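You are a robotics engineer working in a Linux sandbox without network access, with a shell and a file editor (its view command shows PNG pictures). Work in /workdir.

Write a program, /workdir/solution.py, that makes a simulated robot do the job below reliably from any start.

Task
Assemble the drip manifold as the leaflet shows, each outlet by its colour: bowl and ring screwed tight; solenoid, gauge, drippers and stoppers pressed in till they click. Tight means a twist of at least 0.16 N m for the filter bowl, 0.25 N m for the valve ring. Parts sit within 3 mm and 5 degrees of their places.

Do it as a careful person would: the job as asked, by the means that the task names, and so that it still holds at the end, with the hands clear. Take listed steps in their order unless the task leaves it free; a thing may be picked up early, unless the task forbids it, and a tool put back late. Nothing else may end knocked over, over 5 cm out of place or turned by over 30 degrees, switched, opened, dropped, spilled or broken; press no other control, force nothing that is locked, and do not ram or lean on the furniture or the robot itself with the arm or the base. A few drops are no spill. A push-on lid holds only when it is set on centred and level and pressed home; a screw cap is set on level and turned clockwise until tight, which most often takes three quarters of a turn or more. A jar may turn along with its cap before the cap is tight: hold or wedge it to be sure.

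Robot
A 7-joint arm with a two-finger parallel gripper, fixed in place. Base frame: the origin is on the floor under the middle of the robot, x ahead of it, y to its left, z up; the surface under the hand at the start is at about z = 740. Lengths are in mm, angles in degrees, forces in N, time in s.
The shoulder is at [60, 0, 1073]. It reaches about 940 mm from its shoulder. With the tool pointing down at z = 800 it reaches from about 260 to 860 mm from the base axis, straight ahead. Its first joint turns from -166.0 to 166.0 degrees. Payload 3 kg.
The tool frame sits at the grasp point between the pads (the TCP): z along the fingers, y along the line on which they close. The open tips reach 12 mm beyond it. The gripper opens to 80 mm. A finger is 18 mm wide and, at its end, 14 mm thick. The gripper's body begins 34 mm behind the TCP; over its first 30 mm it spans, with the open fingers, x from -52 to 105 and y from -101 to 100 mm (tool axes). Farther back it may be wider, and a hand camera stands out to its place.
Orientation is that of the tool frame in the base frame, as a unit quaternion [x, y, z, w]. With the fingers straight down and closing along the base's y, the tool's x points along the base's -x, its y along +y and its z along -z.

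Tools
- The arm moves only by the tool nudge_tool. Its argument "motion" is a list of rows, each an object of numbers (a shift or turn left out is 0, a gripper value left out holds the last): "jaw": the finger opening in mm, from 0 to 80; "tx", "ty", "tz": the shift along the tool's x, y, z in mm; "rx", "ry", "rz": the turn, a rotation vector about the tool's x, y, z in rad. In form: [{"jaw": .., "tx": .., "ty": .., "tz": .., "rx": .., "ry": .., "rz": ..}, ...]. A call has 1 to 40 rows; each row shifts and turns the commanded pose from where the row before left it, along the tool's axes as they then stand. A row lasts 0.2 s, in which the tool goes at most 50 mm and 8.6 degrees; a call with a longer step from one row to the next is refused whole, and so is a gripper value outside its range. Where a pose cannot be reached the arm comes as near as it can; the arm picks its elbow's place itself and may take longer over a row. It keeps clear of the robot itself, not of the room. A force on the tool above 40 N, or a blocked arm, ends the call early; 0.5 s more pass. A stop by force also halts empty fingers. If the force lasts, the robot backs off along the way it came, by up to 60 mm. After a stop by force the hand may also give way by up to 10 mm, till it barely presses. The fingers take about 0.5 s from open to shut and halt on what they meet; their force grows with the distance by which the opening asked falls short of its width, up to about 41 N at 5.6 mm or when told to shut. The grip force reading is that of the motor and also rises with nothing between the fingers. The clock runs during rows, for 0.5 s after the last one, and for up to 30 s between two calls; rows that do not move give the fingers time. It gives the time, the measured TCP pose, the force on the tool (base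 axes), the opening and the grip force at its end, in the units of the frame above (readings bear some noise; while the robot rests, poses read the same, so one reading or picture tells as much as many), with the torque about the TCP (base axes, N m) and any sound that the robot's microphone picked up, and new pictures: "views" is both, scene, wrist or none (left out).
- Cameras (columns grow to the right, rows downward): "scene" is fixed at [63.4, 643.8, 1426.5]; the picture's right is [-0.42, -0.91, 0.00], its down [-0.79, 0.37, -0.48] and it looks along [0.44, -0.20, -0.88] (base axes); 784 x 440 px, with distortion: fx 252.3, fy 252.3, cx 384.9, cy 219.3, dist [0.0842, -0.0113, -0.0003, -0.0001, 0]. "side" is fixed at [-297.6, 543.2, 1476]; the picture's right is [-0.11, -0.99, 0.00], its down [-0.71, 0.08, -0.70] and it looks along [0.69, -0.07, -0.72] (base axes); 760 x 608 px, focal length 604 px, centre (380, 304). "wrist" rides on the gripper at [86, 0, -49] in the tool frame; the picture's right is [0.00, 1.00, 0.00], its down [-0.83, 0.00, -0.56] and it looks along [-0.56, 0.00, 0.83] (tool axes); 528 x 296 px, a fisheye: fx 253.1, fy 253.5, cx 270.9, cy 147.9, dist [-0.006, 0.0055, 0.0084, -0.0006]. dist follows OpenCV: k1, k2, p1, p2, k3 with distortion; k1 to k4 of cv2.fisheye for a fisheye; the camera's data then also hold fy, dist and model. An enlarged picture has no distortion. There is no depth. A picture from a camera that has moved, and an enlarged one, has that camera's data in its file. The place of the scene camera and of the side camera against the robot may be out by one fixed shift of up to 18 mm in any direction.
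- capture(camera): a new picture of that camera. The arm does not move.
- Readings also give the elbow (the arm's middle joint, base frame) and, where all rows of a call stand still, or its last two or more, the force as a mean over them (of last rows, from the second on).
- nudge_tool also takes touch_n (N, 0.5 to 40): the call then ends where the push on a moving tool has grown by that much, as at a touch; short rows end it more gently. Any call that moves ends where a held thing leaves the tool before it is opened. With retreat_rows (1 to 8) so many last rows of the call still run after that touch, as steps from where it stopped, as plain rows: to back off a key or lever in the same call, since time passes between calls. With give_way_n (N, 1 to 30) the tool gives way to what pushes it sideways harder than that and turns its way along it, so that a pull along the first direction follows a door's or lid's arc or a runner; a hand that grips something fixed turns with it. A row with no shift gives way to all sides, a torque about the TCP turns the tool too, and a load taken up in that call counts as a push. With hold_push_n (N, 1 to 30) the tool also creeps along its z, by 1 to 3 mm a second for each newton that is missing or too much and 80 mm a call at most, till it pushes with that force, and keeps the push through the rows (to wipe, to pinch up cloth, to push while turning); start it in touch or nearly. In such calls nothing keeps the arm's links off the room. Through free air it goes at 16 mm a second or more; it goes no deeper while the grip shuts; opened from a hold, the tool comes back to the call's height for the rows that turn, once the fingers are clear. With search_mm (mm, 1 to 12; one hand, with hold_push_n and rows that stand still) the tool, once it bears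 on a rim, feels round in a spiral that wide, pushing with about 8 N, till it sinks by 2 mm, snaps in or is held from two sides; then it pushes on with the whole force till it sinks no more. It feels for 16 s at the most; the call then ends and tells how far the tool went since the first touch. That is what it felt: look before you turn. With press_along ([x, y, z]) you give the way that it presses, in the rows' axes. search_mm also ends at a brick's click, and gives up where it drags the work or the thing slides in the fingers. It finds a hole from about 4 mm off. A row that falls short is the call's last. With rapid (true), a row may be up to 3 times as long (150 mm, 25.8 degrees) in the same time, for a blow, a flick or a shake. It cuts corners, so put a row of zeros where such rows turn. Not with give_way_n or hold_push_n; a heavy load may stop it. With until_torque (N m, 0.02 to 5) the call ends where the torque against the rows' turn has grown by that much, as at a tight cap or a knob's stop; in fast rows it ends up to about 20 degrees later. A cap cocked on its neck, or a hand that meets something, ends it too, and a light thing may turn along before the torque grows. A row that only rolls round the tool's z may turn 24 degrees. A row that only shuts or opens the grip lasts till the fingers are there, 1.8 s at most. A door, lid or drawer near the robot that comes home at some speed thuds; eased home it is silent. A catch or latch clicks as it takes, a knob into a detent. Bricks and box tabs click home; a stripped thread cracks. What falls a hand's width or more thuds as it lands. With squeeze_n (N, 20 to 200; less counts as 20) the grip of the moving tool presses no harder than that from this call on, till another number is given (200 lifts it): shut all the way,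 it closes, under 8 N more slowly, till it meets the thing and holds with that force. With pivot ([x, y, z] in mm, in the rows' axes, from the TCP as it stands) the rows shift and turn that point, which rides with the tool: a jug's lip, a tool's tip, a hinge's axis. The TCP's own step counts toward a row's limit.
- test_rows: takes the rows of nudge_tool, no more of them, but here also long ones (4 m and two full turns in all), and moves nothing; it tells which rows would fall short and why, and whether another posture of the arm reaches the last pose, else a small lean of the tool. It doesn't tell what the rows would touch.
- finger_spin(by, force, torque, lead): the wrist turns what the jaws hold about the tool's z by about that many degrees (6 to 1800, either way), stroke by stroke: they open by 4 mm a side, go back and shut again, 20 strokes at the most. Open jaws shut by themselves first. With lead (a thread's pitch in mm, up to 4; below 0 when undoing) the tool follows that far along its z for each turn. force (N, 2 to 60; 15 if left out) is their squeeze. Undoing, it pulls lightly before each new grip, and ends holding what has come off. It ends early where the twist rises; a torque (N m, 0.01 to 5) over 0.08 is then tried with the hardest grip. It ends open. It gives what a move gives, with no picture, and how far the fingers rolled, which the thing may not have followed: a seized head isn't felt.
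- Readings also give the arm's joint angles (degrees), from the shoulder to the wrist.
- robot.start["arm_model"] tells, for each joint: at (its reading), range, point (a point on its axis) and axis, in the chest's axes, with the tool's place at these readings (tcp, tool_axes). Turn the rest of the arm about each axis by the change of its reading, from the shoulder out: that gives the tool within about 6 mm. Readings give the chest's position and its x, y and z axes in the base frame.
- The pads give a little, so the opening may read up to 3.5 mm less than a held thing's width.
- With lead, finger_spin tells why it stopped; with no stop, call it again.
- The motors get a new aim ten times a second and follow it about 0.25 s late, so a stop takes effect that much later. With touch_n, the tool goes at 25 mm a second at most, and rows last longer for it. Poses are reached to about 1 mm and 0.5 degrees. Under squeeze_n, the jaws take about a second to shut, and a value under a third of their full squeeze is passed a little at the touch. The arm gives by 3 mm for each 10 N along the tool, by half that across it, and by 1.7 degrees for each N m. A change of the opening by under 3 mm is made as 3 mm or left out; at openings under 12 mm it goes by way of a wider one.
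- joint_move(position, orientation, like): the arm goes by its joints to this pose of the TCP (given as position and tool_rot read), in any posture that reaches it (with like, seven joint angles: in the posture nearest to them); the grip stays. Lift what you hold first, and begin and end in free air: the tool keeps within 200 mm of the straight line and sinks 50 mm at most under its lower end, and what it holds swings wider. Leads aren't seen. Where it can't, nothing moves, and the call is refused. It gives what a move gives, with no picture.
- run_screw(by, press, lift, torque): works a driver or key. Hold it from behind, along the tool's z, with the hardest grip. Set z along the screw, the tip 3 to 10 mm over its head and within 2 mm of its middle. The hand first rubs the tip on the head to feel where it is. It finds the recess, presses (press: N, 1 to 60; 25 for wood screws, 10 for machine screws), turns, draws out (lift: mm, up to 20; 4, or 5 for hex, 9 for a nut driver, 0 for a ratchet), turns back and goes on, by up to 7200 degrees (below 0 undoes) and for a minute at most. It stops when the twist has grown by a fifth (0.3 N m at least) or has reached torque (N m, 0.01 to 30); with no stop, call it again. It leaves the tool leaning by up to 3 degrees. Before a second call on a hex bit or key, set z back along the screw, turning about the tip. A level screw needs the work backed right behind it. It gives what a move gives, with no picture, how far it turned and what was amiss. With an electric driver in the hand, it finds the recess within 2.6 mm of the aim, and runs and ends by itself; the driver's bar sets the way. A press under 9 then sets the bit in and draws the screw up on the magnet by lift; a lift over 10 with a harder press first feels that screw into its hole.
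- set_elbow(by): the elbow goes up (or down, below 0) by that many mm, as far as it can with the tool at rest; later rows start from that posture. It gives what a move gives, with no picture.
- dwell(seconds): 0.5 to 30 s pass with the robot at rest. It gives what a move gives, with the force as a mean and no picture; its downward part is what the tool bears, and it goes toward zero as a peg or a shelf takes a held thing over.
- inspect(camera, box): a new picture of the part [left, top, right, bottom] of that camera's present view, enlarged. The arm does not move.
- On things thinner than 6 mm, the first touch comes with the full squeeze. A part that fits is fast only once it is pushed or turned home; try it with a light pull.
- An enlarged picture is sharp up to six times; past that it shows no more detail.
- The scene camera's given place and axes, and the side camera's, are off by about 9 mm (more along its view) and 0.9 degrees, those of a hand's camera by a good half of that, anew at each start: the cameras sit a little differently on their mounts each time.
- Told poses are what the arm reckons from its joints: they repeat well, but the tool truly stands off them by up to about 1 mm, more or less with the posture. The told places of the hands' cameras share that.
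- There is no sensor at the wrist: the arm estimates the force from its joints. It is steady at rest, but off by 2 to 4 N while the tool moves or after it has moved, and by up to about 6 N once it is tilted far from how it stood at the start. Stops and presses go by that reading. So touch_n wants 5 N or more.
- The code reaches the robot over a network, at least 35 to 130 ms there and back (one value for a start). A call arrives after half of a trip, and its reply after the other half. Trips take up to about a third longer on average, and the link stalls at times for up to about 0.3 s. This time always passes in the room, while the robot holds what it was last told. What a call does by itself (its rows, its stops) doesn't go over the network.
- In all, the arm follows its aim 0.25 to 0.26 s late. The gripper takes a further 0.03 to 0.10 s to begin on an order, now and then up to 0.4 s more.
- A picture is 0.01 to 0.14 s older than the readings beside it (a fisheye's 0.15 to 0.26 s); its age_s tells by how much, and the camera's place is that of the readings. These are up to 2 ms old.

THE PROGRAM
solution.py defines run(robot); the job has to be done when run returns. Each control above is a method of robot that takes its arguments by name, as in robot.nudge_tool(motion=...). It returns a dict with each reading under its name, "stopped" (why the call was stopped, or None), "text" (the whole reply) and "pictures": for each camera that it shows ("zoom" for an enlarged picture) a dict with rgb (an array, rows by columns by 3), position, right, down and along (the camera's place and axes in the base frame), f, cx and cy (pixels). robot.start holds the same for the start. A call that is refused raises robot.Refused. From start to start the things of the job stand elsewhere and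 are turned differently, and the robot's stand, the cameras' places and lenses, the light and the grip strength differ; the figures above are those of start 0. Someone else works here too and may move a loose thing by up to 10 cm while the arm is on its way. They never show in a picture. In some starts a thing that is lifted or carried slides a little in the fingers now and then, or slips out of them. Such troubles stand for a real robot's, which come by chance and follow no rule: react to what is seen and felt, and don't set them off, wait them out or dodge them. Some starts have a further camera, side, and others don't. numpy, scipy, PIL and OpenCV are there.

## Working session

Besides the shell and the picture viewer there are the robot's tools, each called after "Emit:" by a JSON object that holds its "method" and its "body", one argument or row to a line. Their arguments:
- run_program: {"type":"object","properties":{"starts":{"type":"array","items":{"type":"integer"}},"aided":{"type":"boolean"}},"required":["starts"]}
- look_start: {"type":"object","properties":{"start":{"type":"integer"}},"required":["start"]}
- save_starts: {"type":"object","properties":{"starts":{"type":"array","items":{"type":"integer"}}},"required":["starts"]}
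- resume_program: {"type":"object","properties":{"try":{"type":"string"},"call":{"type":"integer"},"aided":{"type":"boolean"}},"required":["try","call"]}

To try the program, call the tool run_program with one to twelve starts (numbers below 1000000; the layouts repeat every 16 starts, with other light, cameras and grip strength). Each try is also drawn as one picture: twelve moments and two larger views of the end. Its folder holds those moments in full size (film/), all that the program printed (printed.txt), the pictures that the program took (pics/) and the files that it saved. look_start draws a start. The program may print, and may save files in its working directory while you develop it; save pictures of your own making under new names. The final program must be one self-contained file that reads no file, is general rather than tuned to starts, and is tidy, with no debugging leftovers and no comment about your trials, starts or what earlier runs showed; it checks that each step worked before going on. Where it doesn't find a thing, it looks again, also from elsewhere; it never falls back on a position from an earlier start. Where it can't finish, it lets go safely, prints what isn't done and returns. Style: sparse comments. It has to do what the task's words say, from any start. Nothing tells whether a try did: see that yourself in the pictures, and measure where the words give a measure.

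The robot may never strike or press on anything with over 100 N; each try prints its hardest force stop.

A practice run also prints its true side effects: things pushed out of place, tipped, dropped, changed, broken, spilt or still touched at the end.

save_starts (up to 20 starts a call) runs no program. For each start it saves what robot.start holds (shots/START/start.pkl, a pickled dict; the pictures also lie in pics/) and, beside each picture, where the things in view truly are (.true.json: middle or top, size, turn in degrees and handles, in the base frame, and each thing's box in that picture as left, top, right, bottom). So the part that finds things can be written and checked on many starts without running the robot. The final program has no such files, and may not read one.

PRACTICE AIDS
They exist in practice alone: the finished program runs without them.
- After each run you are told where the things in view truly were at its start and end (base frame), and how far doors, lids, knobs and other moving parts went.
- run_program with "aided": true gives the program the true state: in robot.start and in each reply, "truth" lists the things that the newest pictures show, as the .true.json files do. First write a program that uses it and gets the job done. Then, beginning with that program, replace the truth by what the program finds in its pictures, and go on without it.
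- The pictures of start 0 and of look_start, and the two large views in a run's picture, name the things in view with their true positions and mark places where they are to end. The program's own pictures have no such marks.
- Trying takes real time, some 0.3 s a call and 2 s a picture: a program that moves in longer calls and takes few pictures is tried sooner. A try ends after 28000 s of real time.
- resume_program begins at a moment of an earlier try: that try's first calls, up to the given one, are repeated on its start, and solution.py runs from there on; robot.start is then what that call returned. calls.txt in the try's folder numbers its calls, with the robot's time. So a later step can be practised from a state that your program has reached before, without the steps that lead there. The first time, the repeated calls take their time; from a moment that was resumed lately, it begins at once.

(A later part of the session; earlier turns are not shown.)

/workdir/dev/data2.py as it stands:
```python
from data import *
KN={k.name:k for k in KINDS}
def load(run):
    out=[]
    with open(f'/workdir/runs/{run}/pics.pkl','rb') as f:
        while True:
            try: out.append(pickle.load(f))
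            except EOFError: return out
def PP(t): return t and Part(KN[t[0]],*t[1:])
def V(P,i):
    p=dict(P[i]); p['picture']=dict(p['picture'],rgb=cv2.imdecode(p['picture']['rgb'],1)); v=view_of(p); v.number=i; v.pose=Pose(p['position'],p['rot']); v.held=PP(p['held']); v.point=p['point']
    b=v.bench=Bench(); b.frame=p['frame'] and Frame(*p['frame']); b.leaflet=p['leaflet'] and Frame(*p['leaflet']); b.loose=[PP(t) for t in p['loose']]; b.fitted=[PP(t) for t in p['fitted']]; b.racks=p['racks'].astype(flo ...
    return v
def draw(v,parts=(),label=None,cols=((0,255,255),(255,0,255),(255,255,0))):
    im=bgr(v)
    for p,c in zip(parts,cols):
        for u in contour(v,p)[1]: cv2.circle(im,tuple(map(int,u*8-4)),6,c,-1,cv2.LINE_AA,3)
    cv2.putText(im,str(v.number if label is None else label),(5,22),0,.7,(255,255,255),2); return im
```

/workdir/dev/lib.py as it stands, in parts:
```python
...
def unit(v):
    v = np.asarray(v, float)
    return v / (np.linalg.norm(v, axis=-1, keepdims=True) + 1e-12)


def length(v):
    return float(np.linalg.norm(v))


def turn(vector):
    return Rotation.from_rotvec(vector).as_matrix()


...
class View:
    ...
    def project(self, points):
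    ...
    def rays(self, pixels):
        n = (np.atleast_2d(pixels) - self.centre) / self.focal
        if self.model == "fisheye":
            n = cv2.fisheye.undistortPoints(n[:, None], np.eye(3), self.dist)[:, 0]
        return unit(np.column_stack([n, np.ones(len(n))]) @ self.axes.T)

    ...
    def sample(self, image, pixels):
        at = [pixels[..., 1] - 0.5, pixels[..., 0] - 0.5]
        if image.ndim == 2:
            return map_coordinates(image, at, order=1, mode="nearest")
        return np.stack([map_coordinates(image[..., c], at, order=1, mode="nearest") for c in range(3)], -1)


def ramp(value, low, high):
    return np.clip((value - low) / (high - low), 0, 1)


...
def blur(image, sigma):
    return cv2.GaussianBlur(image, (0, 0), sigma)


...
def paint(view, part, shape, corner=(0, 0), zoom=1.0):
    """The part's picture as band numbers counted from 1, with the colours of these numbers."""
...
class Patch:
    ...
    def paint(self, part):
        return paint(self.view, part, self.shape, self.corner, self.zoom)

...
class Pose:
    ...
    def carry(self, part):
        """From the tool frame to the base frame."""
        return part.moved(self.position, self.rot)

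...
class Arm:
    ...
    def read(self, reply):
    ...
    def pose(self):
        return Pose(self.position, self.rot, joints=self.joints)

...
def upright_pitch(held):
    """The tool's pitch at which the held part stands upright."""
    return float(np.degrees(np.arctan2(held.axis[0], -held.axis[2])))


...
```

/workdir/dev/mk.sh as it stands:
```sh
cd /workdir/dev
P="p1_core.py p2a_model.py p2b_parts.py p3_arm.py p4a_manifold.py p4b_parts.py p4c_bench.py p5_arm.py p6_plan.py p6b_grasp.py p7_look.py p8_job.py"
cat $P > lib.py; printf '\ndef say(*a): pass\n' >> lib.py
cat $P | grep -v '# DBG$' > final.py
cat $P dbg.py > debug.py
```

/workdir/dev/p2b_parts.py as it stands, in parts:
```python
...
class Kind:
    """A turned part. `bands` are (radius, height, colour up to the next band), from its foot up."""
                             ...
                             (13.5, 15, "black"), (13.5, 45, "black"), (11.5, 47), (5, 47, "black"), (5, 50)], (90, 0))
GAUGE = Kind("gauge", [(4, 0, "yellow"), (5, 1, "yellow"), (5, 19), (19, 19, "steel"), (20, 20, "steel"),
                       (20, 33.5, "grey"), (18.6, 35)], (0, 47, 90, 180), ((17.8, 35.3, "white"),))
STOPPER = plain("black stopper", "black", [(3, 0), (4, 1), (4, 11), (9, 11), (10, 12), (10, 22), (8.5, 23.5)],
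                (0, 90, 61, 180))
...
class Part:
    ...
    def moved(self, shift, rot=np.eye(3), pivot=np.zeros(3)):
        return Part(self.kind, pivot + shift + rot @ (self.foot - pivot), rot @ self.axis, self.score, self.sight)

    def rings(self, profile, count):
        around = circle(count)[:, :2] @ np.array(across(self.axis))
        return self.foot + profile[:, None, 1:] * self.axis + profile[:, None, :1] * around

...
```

View /workdir/m0.png

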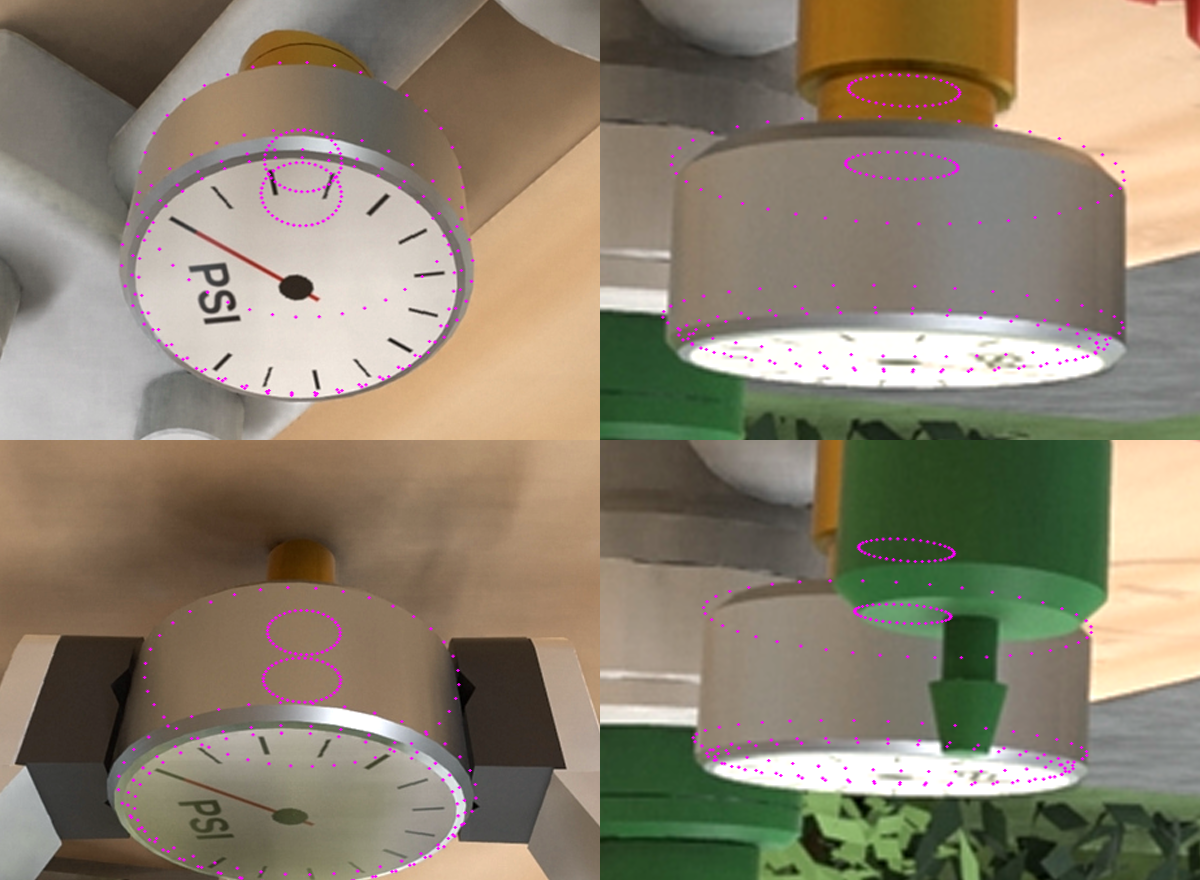

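```bash
cd /workdir/dev && python - <<'E'
s=open('p2b_parts.py').read()
a=s.index('GAUGE = Kind'); b=s.index('STOPPER = ')
s=s[:a]+'''GAUGE = Kind("gauge", [(4, 0, "yellow"), (5, 1, "yellow"), (5, 12), (7.6, 12, "yellow"), (7.6, 19), (18, 19, "steel"),
                       (20, 21, "steel"), (20, 34, "grey"), (19, 35)], (0, 47, 90, 180), ((18.5, 35.3, "white"),))
'''+s[b:]
open('p2b_parts.py','w').write(s)
E
cat > p4d_track.py <<'E'


# ---------------------------------------------------------------- seeing a part slide in the fingers

def edge_field(view):
    """Thin edges, each as the cosine and sine of twice its direction; zero elsewhere."""
    down, right = np.gradient(np.sqrt(blur(view.image, 1.1) + 2), axis=(0, 1))
    strength = np.sqrt((right ** 2 + down ** 2).sum(2))
    angle = np.arctan2(2 * (right * down).sum(2), (right ** 2 - down ** 2).sum(2))
    pixels = np.dstack(np.meshgrid(np.arange(view.width), np.arange(view.height))) + 0.5
    normal = np.dstack([np.cos(angle / 2), np.sin(angle / 2)])
    ridge = strength >= np.maximum(view.sample(strength, pixels + normal), view.sample(strength, pixels - normal))
    weight = ridge * ramp(strength, 0.06, 0.16) * (cv2.dilate(view.hidden, np.ones((5, 5))) == 0)
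    return (np.dstack([np.cos(angle), np.sin(angle)]) * weight[..., None]).astype(np.float32)


class Imprint:
    """The edges that a held part shows, as points of the part in the tool frame."""

    def __init__(self, view, pose, held):
        self.held = held
        part, field = pose.carry(held), edge_field(view)
        body = cv2.dilate(paint(view, part, view.hidden.shape)[0], np.ones((13, 13))) > 0
        lines, columns = np.nonzero(body & (np.linalg.norm(field, axis=2) > 0.5))
        chosen = np.random.default_rng(0).permutation(len(lines))[:500]
        lines, columns = lines[chosen], columns[chosen]
        depths = length(part.middle - view.eye) + np.arange(-45, 45, 0.3)
        points = view.eye + view.rays(np.column_stack([columns, lines]) + 0.5)[:, None] * depths[:, None]
        clearance = np.maximum(part.clearance(points), 0)
        near_enough = clearance.min(1) < 0.7
        self.points = (points[np.arange(len(points)), clearance.argmin(1)][near_enough] - pose.position) @ pose.rot
        self.directions = field[lines, columns][near_enough]

    def follow(self, view, pose):
        """The part as it now sits in the hand, and how well the edges bear that out there and at its old place."""
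        field, middle = edge_field(view), self.held.middle
        ray = unit((middle - (view.eye - pose.position) @ pose.rot) * [1, 0, 1])
        basis = np.array([np.cross([0, 1, 0], ray), ray])

        def best_of(changes, sigma, count):
            smooth = blur(field, sigma) * sigma * 2.5
            swung = np.einsum("nij,pj->npi", turn(np.radians(changes[:, 2:]) * [0, 1, 0]), self.points[:count] - middle)
            pixels = view.project(pose.position + (swung + middle + (changes[:, :2] @ basis)[:, None]) @ pose.rot.T)
            found = cv2.remap(smooth, pixels.astype(np.float32) - 0.5, None, cv2.INTER_LINEAR)
            scores = (found * self.directions[:count]).sum(2).mean(1) - np.abs(changes) @ [0.004, 0.008, 0.003]
            return changes[scores.argmax()], float(scores.max())

        def lattice(steps, counts):
            return np.array(list(itertools.product(*[np.arange(-n, n + 1) * step for step, n in zip(steps, counts)])))

        def refined(change):
            for shrink, sigma in ((2, 2.0), (4, 1.3), (8, 1.3)):
                change, score = best_of(change + lattice(np.array([0.5, 2, 2]) / shrink, (3, 3, 3)), sigma, 500)
            return change, score

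        if len(self.points) < 30:
            return self.held, 0.0, 0.0
        unmoved = best_of(lattice((0.06, 0.15, 0.3), (2, 2, 1)), 1.3, 500)[1]
        change, score = max(refined(np.zeros(3)), refined(best_of(lattice((0.5, 2, 2), (24, 5, 10)), 2.8, 200)[0]), key=lambda f: f[1])
        return self.held.moved(change[:2] @ basis, turn([0, np.radians(change[2]), 0]), middle), score, unmoved
E
python - <<'E'
import os
os.chdir('/workdir/dev')
s=open('p2b_parts.py').read()
s=s.replace('''    def rings(self''','''    def clearance(self, points):
        """How far points lie outside the part; not above zero inside it."""
        outline = np.vstack([[0, 0], self.kind.profile, [0, self.kind.height]])
        canvas = np.ones((1000, 1000), np.uint8)
        cv2.fillPoly(canvas, [np.round((outline + [0, 10]) * 10).astype(np.int32)], 0)
        height = (points - self.foot) @ self.axis
        radius = np.linalg.norm(points - self.foot - height[..., None] * self.axis, axis=-1)
        distances = cv2.distanceTransform(canvas, cv2.DIST_L2, 5) / 10
        return map_coordinates(distances, [(height + 10) * 10, radius * 10], order=1, mode="nearest")

    def rings(self''')
open('p2b_parts.py','w').write(s)
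E
sed -i 's/p4c_bench.py p5_arm/p4c_bench.py p4d_track.py p5_arm/' mk.sh; sh mk.sh; cat > t14.py <<'E'
from data2 import *
import sys
for run in sys.argv[1:]:
    P=load(run); out=[]
    for i,p in enumerate(P):
        if not p['why'].startswith('in_hand'): continue
        v=V(P,i)
        if 'pick' in p['why']: im=Imprint(v,v.pose,v.held); continue
        t=time.time(); q,s,s0=im.follow(v,v.pose); h=im.held
        out.append('%d %s n%d %s %.1f s%.2f/%.2f'%(i,h.kind.name[-6:],len(im.points),(q.middle-h.middle)[::2].round(1),upright_pitch(q)-upright_pitch(h),s,s0))
    print(run,'%.1fs'%(time.time()-t),' | '.join(out))
E
python t14.py 016_start6 016_start32 016_start33
```

```text
016_start6 0.6s 37 screen n488 [ 0.6 -0.1] 1.2 s0.29/0.22 | 44 r bowl n489 [-0.1 -0.2] 0.0 s0.62/0.62 | 52 phragm n495 [-0.5  0.5] 0.0 s0.37/0.37 | 61 spring n499 [-0.4  0.3] -0.2 s0.62/0.61 | 68 bonnet n489 [-0.7  2.7] 0.2 s0.50/0.18 | 75 e ring n480 [-0.1 -0.2] 0.0 s0.62/0.61 | 106 lenoid n472 [-0.6 -1. ] -0.5 s0.16/0.07 | 115 gauge n475 [-0.9  0.5] -0.3 s0.27/0.27 | 134 ripper n491 [-0.1 -0.1] 0.0 s0.26/0.26 | 141 ripper n478 [-0.8  0.1] -0.2 s0.24/0.19 | 143 ripper n478 [-0.3 -0.1] -0.5 s0.27/0.25 | 150 ripper n489 [-1.  -0.7] -0.2 s0.26/0.10 | 158 topper n491 [-0.1 -0.2] 0.0 s0.43/0.39 | 172 ripper n480 [-1.1 -0.4] 0.0 s0.28/0.13
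016_start32 0.4s 43 screen n483 [-0.3 -0.3] 0.2 s0.68/0.67 | 50 r bowl n482 [ 0.6 -0. ] 0.0 s0.43/0.40 | 58 phragm n490 [-0. -0.] 0.0 s0.20/0.20
016_start33 0.4s 44 screen n485 [-0.5 -0.2] 0.0 s0.47/0.44 | 59 r bowl n493 [-0.7 -0.1] 0.2 s0.06/0.05 | 68 phragm n483 [0. 0.] 0.0 s0.10/0.10 | 90 spring n492 [-0.1 -0.1] 0.2 s0.58/0.56 | 98 bonnet n492 [-0.1  0.7] 0.0 s0.16/0.12 | 105 e ring n473 [-0.1 -0.2] -0.2 s0.27/0.26 | 112 lenoid n474 [0.1 0.1] -3.8 s0.09/0.08 | 118 gauge n472 [-0.2 -0.3] 0.2 s0.11/0.09 | 120 gauge n472 [0.4 0.6] 2.2 s0.11/0.09
```

```bash
cd /workdir/dev && ls -la && wc -l p*.py && cat mk.sh dbg.py
```

```text
total 860
drwxr-xr-x 2 agent agent   4096 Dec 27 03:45 .
drwxr-xr-x 7 agent agent   4096 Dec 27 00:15 ..
-rw-r--r-- 1 agent agent 236587 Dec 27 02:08 benches.pkl
-rw-r--r-- 1 agent agent   2790 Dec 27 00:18 cal0.py
-rw-r--r-- 1 agent agent   2158 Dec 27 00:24 cal1.py
-rw-r--r-- 1 agent agent    240 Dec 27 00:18 cal6.npy
-rw-r--r-- 1 agent agent    240 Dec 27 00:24 cal6b.npy
-rw-r--r-- 1 agent agent    327 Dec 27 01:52 cal_32.pkl
-rw-r--r-- 1 agent agent    327 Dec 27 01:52 cal_33.pkl
-rw-r--r-- 1 agent agent    327 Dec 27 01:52 cal_34.pkl
-rw-r--r-- 1 agent agent    327 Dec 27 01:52 cal_36.pkl
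-rw-r--r-- 1 agent agent    327 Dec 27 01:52 cal_37.pkl
-rw-r--r-- 1 agent agent    327 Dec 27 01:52 cal_40.pkl
-rw-r--r-- 1 agent agent    327 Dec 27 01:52 cal_43.pkl
-rw-r--r-- 1 agent agent    327 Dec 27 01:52 cal_44.pkl
-rw-r--r-- 1 agent agent    327 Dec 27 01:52 cal_45.pkl
-rw-r--r-- 1 agent agent    327 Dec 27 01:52 cal_46.pkl
-rw-r--r-- 1 agent agent   1347 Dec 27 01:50 data.py
-rw-r--r-- 1 agent agent   1041 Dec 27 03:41 data2.py
-rw-r--r-- 1 agent agent   2244 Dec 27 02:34 dbg.py
-rw-r--r-- 1 agent agent  97323 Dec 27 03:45 debug.py
-rw-r--r-- 1 agent agent    968 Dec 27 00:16 e1.py
-rw-r--r-- 1 agent agent   2103 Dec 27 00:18 e2.py
-rw-r--r-- 1 agent agent   1189 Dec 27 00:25 e3.py
-rw-r--r-- 1 agent agent   2578 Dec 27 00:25 e3lib.py
-rw-r--r-- 1 agent agent  92635 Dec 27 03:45 final.py
-rw-r--r-- 1 agent agent  95098 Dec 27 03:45 lib.py
-rw-r--r-- 1 agent agent      0 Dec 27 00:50 log.txt
-rw-r--r-- 1 agent agent   2759 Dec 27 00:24 meas.py
-rw-r--r-- 1 agent agent    297 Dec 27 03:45 mk.sh
-rw-r--r-- 1 agent agent   1293 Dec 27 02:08 mock.py
-rw-r--r-- 1 agent agent    631 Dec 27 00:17 mont.py
-rw-r--r-- 1 agent agent    486 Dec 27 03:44 o1.txt
-rw-r--r-- 1 agent agent   1037 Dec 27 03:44 o2.txt
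-rw-r--r-- 1 agent agent   9229 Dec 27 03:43 p1_core.py
-rw-r--r-- 1 agent agent    624 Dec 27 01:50 p2a_model.py
-rw-r--r-- 1 agent agent   5832 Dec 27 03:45 p2b_parts.py
-rw-r--r-- 1 agent agent   5379 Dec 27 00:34 p3_arm.py
-rw-r--r-- 1 agent agent   7242 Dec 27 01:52 p4a_manifold.py
-rw-r--r-- 1 agent agent   5719 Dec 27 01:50 p4a_old.py
-rw-r--r-- 1 agent agent  12767 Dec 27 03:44 p4b_parts.py
-rw-r--r-- 1 agent agent   3639 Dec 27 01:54 p4c_bench.py
-rw-r--r-- 1 agent agent   3636 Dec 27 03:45 p4d_track.py
-rw-r--r-- 1 agent agent   5308 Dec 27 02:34 p5_arm.py
-rw-r--r-- 1 agent agent  11382 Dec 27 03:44 p6_plan.py
-rw-r--r-- 1 agent agent   5883 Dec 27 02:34 p6b_grasp.py
-rw-r--r-- 1 agent agent   6653 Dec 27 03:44 p7_look.py
-rw-r--r-- 1 agent agent  17505 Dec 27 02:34 p8_job.py
-rw-r--r-- 1 agent agent   6405 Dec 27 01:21 ph1.py
-rw-r--r-- 1 agent agent   1038 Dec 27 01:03 ph2.py
-rw-r--r-- 1 agent agent   2337 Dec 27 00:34 s1.py
-rw-r--r-- 1 agent agent   1664 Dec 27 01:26 s2.py
-rw-r--r-- 1 agent agent   1604 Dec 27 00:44 t1.py
-rw-r--r-- 1 agent agent   2026 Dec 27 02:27 t10.py
-rw-r--r-- 1 agent agent    954 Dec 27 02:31 t11.py
-rw-r--r-- 1 agent agent   1134 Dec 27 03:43 t12.py
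-rw-r--r-- 1 agent agent   1835 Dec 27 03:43 t13.py
-rw-r--r-- 1 agent agent    527 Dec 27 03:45 t14.py
-rw-r--r-- 1 agent agent    927 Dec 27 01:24 t2.py
-rw-r--r-- 1 agent agent    770 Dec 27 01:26 t3.py
-rw-r--r-- 1 agent agent    675 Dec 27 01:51 t4.py
-rw-r--r-- 1 agent agent    599 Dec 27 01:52 t5.py
-rw-r--r-- 1 agent agent   1611 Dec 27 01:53 t6.py
-rw-r--r-- 1 agent agent   1381 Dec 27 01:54 t7.py
-rw-r--r-- 1 agent agent    656 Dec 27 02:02 t8.py
-rw-r--r-- 1 agent agent    651 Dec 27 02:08 t9.py
-rw-r--r-- 1 agent agent    239 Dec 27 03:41 v1.py
-rw-r--r-- 1 agent agent    435 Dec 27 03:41 v2.py
-rw-r--r-- 1 agent agent    427 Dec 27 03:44 v3.py
-rw-r--r-- 1 agent agent    654 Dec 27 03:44 v4.py
-rw-r--r-- 1 agent agent   4897 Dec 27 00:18 xlib.py
   235 p1_core.py
    19 p2a_model.py
   123 p2b_parts.py
   108 p3_arm.py
   133 p4a_manifold.py
   111 p4a_old.py
   241 p4b_parts.py
    68 p4c_bench.py
    60 p4d_track.py
   122 p5_arm.py
   207 p6_plan.py
   112 p6b_grasp.py
   138 p7_look.py
   352 p8_job.py
    91 ph1.py
    18 ph2.py
  2138 total
cd /workdir/dev
P="p1_core.py p2a_model.py p2b_parts.py p3_arm.py p4a_manifold.py p4b_parts.py p4c_bench.py p4d_track.py p5_arm.py p6_plan.py p6b_grasp.py p7_look.py p8_job.py"
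cat $P > lib.py; printf '\ndef say(*a): pass\n' >> lib.py
cat $P | grep -v '# DBG$' > final.py
cat $P dbg.py > debug.py


# ---- DEBUG
import re as _re, time as _time, pickle as _pickle, traceback as _tb
np.set_printoptions(precision=1, suppress=True, linewidth=200)
_log = open('log.txt', 'w')
def say(*a): print(*a, file=_log, flush=True)
def _brief(r):
    keep = [l for l in r['text'].split('\n') if not _re.match(r'(tool_rot|elbow|chest|joints allow|joint angles|stopped)', l)]
    return '; '.join(keep).replace('contact_', '').replace('gripper_', '').replace('position', 'p').replace('mean force', 'mf').replace('grip_force', 'g').replace('time: ', 't')
_call = Arm.call
def _logged(self, control, **a):
    s = _call(self, control, **a)
    if (s and 'torque' not in s) or (self.reply.get('heard') and 'snap' not in str(self.reply['heard'])):
        say('    CALL', control[0], len(a.get('motion', [])), _brief(self.reply)[:200], '|', (s or '')[:200])
    return s
Arm.call = _logged
_pics = open('pics.pkl', 'wb'); _n = [0]; _fit = [None]
_picture = Arm.picture
def _kept(self, point=None, size=None):
    v = _picture(self, point, size); b = _fit[0].bench
    pic = dict(v.picture); pic['rgb'] = cv2.imencode('.jpg', np.ascontiguousarray(pic['rgb']), [cv2.IMWRITE_JPEG_QUALITY, 98, cv2.IMWRITE_JPEG_SAMPLING_FACTOR, cv2.IMWRITE_JPEG_SAMPLING_FACTOR_444])[1]
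    P = lambda p: p and (p.kind.name, p.foot, p.axis, p.score, p.sight)
    F = lambda f: f and (f.x, f.y, f.yaw, f.z)
    _pickle.dump(dict(picture=pic, position=self.position, rot=self.rot, opening=self.opening, mount=self.mount, gain=self.gain, time=self.reply['time'], point=point,
                      held=P(self.held), frame=F(b.frame), leaflet=F(b.leaflet), loose=[P(p) for p in b.loose], fitted=[P(p) for p in b.fitted], racks=b.racks.astype(np.float16),
                      why=_tb.extract_stack()[-2].name + '<' + _tb.extract_stack()[-3].name + '<' + _tb.extract_stack()[-4].name), _pics); _pics.flush()
    v.number = _n[0]; _n[0] += 1
    return v
Arm.picture = _kept
_init = Fitter.__init__
def _noted(self, robot): _fit[0] = self; _init(self, robot)
Fitter.__init__ = _noted
_run = run
def run(robot):
    try: _run(robot)
    except Exception: say(_tb.format_exc()); raise
    finally: say('END t', _fit[0].arm.reply['time'], 'pics', _n[0], 'cpu %.0f' % _time.process_time())
```

```bash
cd /workdir/dev && cat p1_core.py p2a_model.py p2b_parts.py
```

```text
"""Assembles the drip manifold by its leaflet. Lengths are in mm, in the robot's base frame."""
import itertools
from contextlib import suppress
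from dataclasses import dataclass, replace
from functools import cached_property

import cv2
import numpy as np
from scipy.ndimage import map_coordinates
from scipy.optimize import least_squares
from scipy.spatial import ConvexHull, Delaunay, cKDTree
from scipy.spatial.transform import Rotation

TABLE = 740.0
UP = np.array([0.0, 0.0, 1.0])
HOVER = 60.0
LEAD = 2.4
GIVE = np.array([0.23, 0.23, 0.38])


class Trouble(Exception):
    """A step went wrong in a way that another try may mend."""


class Missing(Trouble):
    """A part is nowhere to be seen."""


# ---------------------------------------------------------------- geometry

def unit(v):
    v = np.asarray(v, float)
    return v / (np.linalg.norm(v, axis=-1, keepdims=True) + 1e-12)


def length(v):
    return float(np.linalg.norm(v))


def turn(vector):
    return Rotation.from_rotvec(vector).as_matrix()


def turn_vector(matrix):
    return Rotation.from_matrix(matrix).as_rotvec()


def angle_between(a, b):
    return float(np.degrees(np.arccos(np.clip(unit(a) @ unit(b), -1, 1))))


def heading(degrees):
    return np.array([np.cos(np.radians(degrees)), np.sin(np.radians(degrees)), 0.0])


def bearing(v):
    return float(np.degrees(np.arctan2(v[1], v[0])))


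def wrap(degrees):
    return (degrees + 180) % 360 - 180


def attitude(yaw, pitch=0.0, roll=0.0):
    """Fingers down with the camera towards `yaw`; a positive pitch raises the camera."""
    x = heading(yaw)
    level = np.column_stack([x, np.cross(-UP, x), -UP])
    return level @ turn([np.radians(roll), 0, 0]) @ turn([0, np.radians(pitch), 0])


def across(axis):
    first = unit(np.cross(axis, UP if abs(axis[2]) < 0.9 else [1.0, 0, 0]))
    return first, np.cross(axis, first)


def circle(count):
    a = np.linspace(0, 2 * np.pi, count, endpoint=False)
    return np.column_stack([np.cos(a), np.sin(a), np.zeros(count)])


def grid(xs, ys, z, spacing):
    steps = [np.linspace(a, b, int((b - a) / spacing) + 2) for a, b in (xs, ys)]
    return np.dstack([*np.meshgrid(*steps), np.full((len(steps[1]), len(steps[0])), z)]).reshape(-1, 3)


@dataclass
class Frame:
    """Place and heading of something that stands on the bench."""
    x: float
    y: float
    yaw: float
    z: float = TABLE

    @property
    def axes(self):
        return np.column_stack([heading(self.yaw), heading(self.yaw + 90), UP])

    def world(self, points):
        return np.asarray(points, float) @ self.axes.T + [self.x, self.y, self.z]

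    def local(self, points):
        return (np.asarray(points, float) - [self.x, self.y, self.z]) @ self.axes

    def nudged(self, change, pivot=np.zeros(3)):
        """Shifted along its own axes and turned about its own point `pivot`: `change` is x, y, yaw and maybe z."""
        dx, dy, yaw, dz = (*change, 0)[:4]
        x, y, z = self.world(pivot + [dx, dy, dz]) - Frame(0, 0, self.yaw + yaw, 0).world(pivot)
        return Frame(x, y, self.yaw + yaw, z)


class View:
    """A picture with its camera; `mount` corrects the camera's told place and axes."""

    def __init__(self, picture, mount=None, gain=1.0):
        self.picture = picture
        self.image = np.asarray(picture["rgb"], np.float32) * np.float32(gain)
        self.height, self.width = self.image.shape[:2]
        self.focal = np.array([picture["f"], picture.get("fy", picture["f"])], float)
        self.centre = np.array([picture["cx"], picture["cy"]], float)
        self.model = picture.get("model")
        self.dist = np.array(picture.get("dist", np.zeros(5)), float)
        self.hidden = np.zeros((self.height, self.width), np.uint8)
        self.remount(np.zeros(6) if mount is None else mount)

    def remount(self, mount):
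        axes = np.column_stack([self.picture[k] for k in ("right", "down", "along")])
        self.eye = np.asarray(self.picture["position"], float) + axes @ mount[:3]
        self.axes = axes @ turn(np.radians(mount[3:]))
        return self

    def project(self, points):
        c = (np.asarray(points, float) - self.eye) @ self.axes
        k = self.dist
        if self.model == "fisheye":
            r = np.hypot(c[..., 0], c[..., 1]) + 1e-9
            t = np.arctan2(r, c[..., 2])
            scale = t * np.polyval([k[3], k[2], k[1], k[0], 1], t * t) / r
        else:
            scale = 1 / np.maximum(c[..., 2], 1e-3)
        return c[..., :2] * scale[..., None] * self.focal + self.centre

    def rays(self, pixels):
        n = (np.atleast_2d(pixels) - self.centre) / self.focal
        if self.model == "fisheye":
            n = cv2.fisheye.undistortPoints(n[:, None], np.eye(3), self.dist)[:, 0]
        return unit(np.column_stack([n, np.ones(len(n))]) @ self.axes.T)

    def on_level(self, pixels, z):
        d = self.rays(pixels)
        return self.eye + d * ((z - self.eye[2]) / np.minimum(d[:, 2], -1e-3))[:, None]

    def shows(self, pixels, border=0):
        inside = np.all((pixels >= border) & (pixels <= [self.width - border, self.height - border]), axis=-1)
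        column, line = np.moveaxis(np.clip(pixels, 0, [self.width - 1, self.height - 1]).astype(int), -1, 0)
        return inside & (self.hidden[line, column] == 0)

    def scale(self, point):
        """Pixels to a millimetre at that point."""
        stretch = 1 if self.model == "fisheye" else max(0.2, unit(point - self.eye) @ self.axes[:, 2]) ** -1.5
        return stretch * self.focal[0] / length(point - self.eye)

    def sight(self, point):
        """How well the view shows a thing there: less from afar, and less at a slant."""
        return 250 / length(point - self.eye) * unit(self.eye - point)[2] ** 2

    @cached_property
    def colours(self):
        """How much each pixel of the white-balanced view looks like each colour of the parts."""
        image = blur(self.image, 0.6) + 3
        light = image.mean(2)
        red, blue = np.log(image[..., 0] / image[..., 1]), np.log(image[..., 2] / image[..., 1])
        wood = ((np.abs(red - 0.19) < 0.09) & (np.abs(blue + 0.25) < 0.11) & (light > 45)).astype(np.float32)
        shade = np.ones_like(light)
        for _ in range(2):
            wood *= shade > 0.68
            small = cv2.resize(np.dstack([wood * light, wood]), None, fx=0.125, fy=0.125, interpolation=cv2.INTER_AREA)
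            sums = blur(small, 5) + 0.05 * small.mean((0, 1)) + [1e-2, 1e-4]
            shade = light / cv2.resize(sums[..., 0] / sums[..., 1], light.shape[::-1])
        maps = {"red": ramp(red, 0.38, 0.62) * ramp(blue, -0.7, -0.45),
                "green": ramp(red, 0.05, -0.25) * ramp(blue, -0.05, -0.2),
                "blue": ramp(blue, 0.0, 0.3) * ramp(blue - red, 0.1, 0.4),
                "yellow": ramp(blue, -0.48, -0.75) * ramp(red, 0.75, 0.55) * ramp(red, -0.1, 0.05) * ramp(shade, 0.12, 0.2)}
        dull = 1 - np.maximum.reduce(list(maps.values()))
        cool = ramp(red - blue, 0.34, 0.2)
        maps["black"] = dull * ramp(shade - 0.22 * cool, 0.52, 0.4)
        maps["grey"] = dull * cool * ramp(shade, 0.35, 0.52)
        maps["white"] = dull * cool * ramp(shade, 0.6, 0.9)
        matter = np.maximum.reduce(list(maps.values()))
        return maps | {"matter": matter, "hole": 1 - maps["white"], "wood": wood, "shade": shade}

    def hide(self, pieces, pose):
        """Marks the pixels that these convex pieces of the hand cover."""
        for piece in pieces:
            padded = piece + 1.2 * np.sign(piece - piece.mean(0))
            fill(self.hidden, self.project(pose.position + padded @ pose.rot.T), 1)

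    def cover(self, part, margin):
        """Marks the pixels that a part covers."""
        pixels = self.project(part.rings(part.kind.profile + [margin, 0], 20))
        for i in range(len(pixels) - 1):
            fill(self.hidden, pixels[i:i + 2], 1)

    def warp(self, image, places):
        """What `image` shows at a grid of places."""
        return cv2.remap(image.astype(np.float32), self.project(places).astype(np.float32) - 0.5, None, cv2.INTER_LINEAR)

    def sample(self, image, pixels):
        at = [pixels[..., 1] - 0.5, pixels[..., 0] - 0.5]
        if image.ndim == 2:
            return map_coordinates(image, at, order=1, mode="nearest")
        return np.stack([map_coordinates(image[..., c], at, order=1, mode="nearest") for c in range(3)], -1)


def ramp(value, low, high):
    return np.clip((value - low) / (high - low), 0, 1)


def fill(canvas, pixels, value):
    hull = cv2.convexHull(np.round((np.clip(pixels.reshape(-1, 2), -4e3, 4e3) - 0.5) * 8).astype(np.int32))
    cv2.fillConvexPoly(canvas, hull, value, cv2.LINE_8, 3)


def blur(image, sigma):
    return cv2.GaussianBlur(image, (0, 0), sigma)


def peak(profiles, offsets):
    """Place and height of each row's maximum, and whether it lies inside the row."""
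    rows = np.arange(len(profiles))
    k = profiles.argmax(1)
    inner = (k > 0) & (k < len(offsets) - 1)
    k = np.clip(k, 1, len(offsets) - 2)
    a, b, c = (profiles[rows, k + d] for d in (-1, 0, 1))
    fine = np.clip(0.5 * (a - c) / np.minimum(a - 2 * b + c, -1e-9), -1, 1)
    return offsets[k] + fine * (offsets[1] - offsets[0]), b, inner


# ---------------------------------------------------------------- the manifold

@dataclass(eq=False)
class Port:
    """A chamfered bore. The manifold's frame lies on the bench under the outlets, with x along the flow."""
    top: np.ndarray
    radius: float

    def at(self, height):
        return np.array([*self.top[:2], height])


FILTER = Port(np.array([-260.0, 0, 70]), 12.8)
VALVE = Port(np.array([-182.0, 0, 68]), 20.4)
SOCKET = Port(np.array([-182.0, 0, 100]), 6.2)
GAUGE_PORT = Port(np.array([-116.0, 0, 62]), 5.2)
OUTLETS = [Port(np.array([x, y, 66.0]), 4.2) for y in (21, -21) for x in (-60, -20, 20, 60)]


# ---------------------------------------------------------------- the parts

@dataclass(eq=False)
class Kind:
    """A turned part. `bands` are (radius, height, colour up to the next band), from its foot up."""
    name: str
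    bands: list
    rests: tuple
    marks: tuple = ()

    def __post_init__(self):
        self.profile = np.array([band[:2] for band in self.bands], float)
        self.colours = [band[2] if len(band) > 2 else None for band in self.bands]
        self.radius, self.height = self.profile.max(0)
        self.palette = set(self.colours) - {None, "steel"}


def dripper(colour):
    outline = [(3, 0), (4, 1), (4, 11), (9, 11), (10, 12), (10, 24), (8, 26), (2, 26), (2, 31), (2.8, 31), (1.8, 36)]
    return Kind(colour + " dripper", [(r, h, colour) for r, h in outline], (90, 0))


def plain(name, colour, outline, rests, marks=()):
    return Kind(name, [(r, h, colour) for r, h in outline], rests, marks)


SCREEN = Kind("filter screen", [(11, 0, "yellow"), (12, 1, "yellow"), (12, 8), (11.6, 8, "grey"), (11.6, 61.5),
                                (12, 61.5, "yellow"), (12, 69, "yellow"), (11, 70)], (0, 90))
BOWL = plain("filter bowl", "black", [(21.5, 0), (21.5, 40), (21, 40), (21, 43), (17, 47)], (0, 90))
DIAPHRAGM = plain("diaphragm", "red", [(20, 0), (20, 3), (6, 3), (6, 17), (5, 18)], (0, 135))
SPRING = plain("spring", "grey", [(7.8, 0), (8.7, 0.9), (8.7, 17.1), (7.8, 18)], (0, 90), ((6.6, 18, None),))
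BONNET = plain("bonnet", "green", [(24.3, 0), (24.3, 2.4), (23.7, 3), (16, 3), (16, 20), (14, 22), (11, 22),
                                   (11, 31.3), (10.3, 32)], (0, 115, 180))
RING = plain("valve ring", "white", [(29.8, 0), (29.8, 14.5), (29.3, 14.5), (29.3, 17.2), (28.5, 18)], (0, 90),
             ((16.8, 17, "hole"),))
SOLENOID = Kind("solenoid", [(5, 0, "yellow"), (6, 1, "yellow"), (6, 9), (13, 9, "yellow"), (13, 15),
                             (13.5, 15, "black"), (13.5, 45, "black"), (11.5, 47), (5, 47, "black"), (5, 50)], (90, 0))
GAUGE = Kind("gauge", [(4, 0, "yellow"), (5, 1, "yellow"), (5, 12), (7.6, 12, "yellow"), (7.6, 19), (18, 19, "steel"),
                       (20, 21, "steel"), (20, 34, "grey"), (19, 35)], (0, 47, 90, 180), ((18.5, 35.3, "white"),))
STOPPER = plain("black stopper", "black", [(3, 0), (4, 1), (4, 11), (9, 11), (10, 12), (10, 22), (8.5, 23.5)],
                (0, 90, 61, 180))
FITTINGS = {"red": dripper("red"), "green": dripper("green"), "blue": dripper("blue"), "black": STOPPER}
KINDS = [SCREEN, BOWL, DIAPHRAGM, SPRING, BONNET, RING, SOLENOID, GAUGE, *FITTINGS.values()]


@dataclass(eq=False)
class Part:
    kind: Kind
    foot: np.ndarray
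    axis: np.ndarray
    score: float = 0.0
    sight: float = 0.0

    @classmethod
    def resting(cls, kind, middle, tilt, yaw, floor=TABLE):
        t = np.radians(tilt)
        axis = np.cos(t) * UP + np.sin(t) * heading(yaw)
        foot = np.array([middle[0], middle[1], 0.0]) - axis * kind.height / 2
        foot[2] = floor - (kind.profile @ [-np.sin(t), np.cos(t)]).min()
        return cls(kind, foot, axis)

    def at(self, height):
        return self.foot + height * self.axis

    @property
    def middle(self):
        return self.at(self.kind.height / 2)

    @property
    def tilt(self):
        return angle_between(self.axis, UP)

    @property
    def lowest(self):
        return self.foot[2] + (self.kind.profile @ [-length(self.axis[:2]), self.axis[2]]).min()

    def moved(self, shift, rot=np.eye(3), pivot=np.zeros(3)):
        return Part(self.kind, pivot + shift + rot @ (self.foot - pivot), rot @ self.axis, self.score, self.sight)

    def clearance(self, points):
        """How far points lie outside the part; not above zero inside it."""
        outline = np.vstack([[0, 0], self.kind.profile, [0, self.kind.height]])
        canvas = np.ones((1000, 1000), np.uint8)
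        cv2.fillPoly(canvas, [np.round((outline + [0, 10]) * 10).astype(np.int32)], 0)
        height = (points - self.foot) @ self.axis
        radius = np.linalg.norm(points - self.foot - height[..., None] * self.axis, axis=-1)
        distances = cv2.distanceTransform(canvas, cv2.DIST_L2, 5) / 10
        return map_coordinates(distances, [(height + 10) * 10, radius * 10], order=1, mode="nearest")

    def rings(self, profile, count):
        around = circle(count)[:, :2] @ np.array(across(self.axis))
        return self.foot + profile[:, None, 1:] * self.axis + profile[:, None, :1] * around

    @cached_property
    def skin(self):
        spacing = 4.0
        closed = np.vstack([[0, 0], self.kind.profile, [0, self.kind.height]])
        dense = np.vstack([np.linspace(a, b, int(length(b - a) / spacing) + 2)[1:] for a, b in zip(closed, closed[1:])])
        return np.vstack([self.rings(row[None], max(1, int(np.ceil(2 * np.pi * row[0] / spacing))))[0] for row in dense])


@dataclass(eq=False)
class Step:
    """A part, its port, the height of its foot when it is home, and how it gets there."""
    kind: Kind
    port: Port
    seat: float
    way: str

    @property
    def home(self):
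        return Part(self.kind, self.port.at(self.seat), UP)


FIRST_STEPS = [Step(SCREEN, FILTER, 30, "drop"), Step(BOWL, FILTER, 62, "screw"), Step(DIAPHRAGM, VALVE, 61, "drop"),
               Step(SPRING, VALVE, 64.5, "drop"), Step(BONNET, VALVE, 68, "drop"), Step(RING, VALVE, 58, "screw"),
               Step(SOLENOID, SOCKET, 91, "press"), Step(GAUGE, GAUGE_PORT, 50, "press")]
# For each kind: the height of the pads' middle on it, its width there, and the squeeze.
HOLDS = {SCREEN: (59, 24, 30), BOWL: (30, 43, 200), DIAPHRAGM: (20, 12, 30), SPRING: (17.5, 17.4, 20),
         BONNET: (18, 32, 200), RING: (14, 59.6, 200), SOLENOID: (30, 27, 200), GAUGE: (26, 40, 200),
         **{kind: (18.5, 20, 200) for kind in FITTINGS.values()}, STOPPER: (17, 20, 200)}
```

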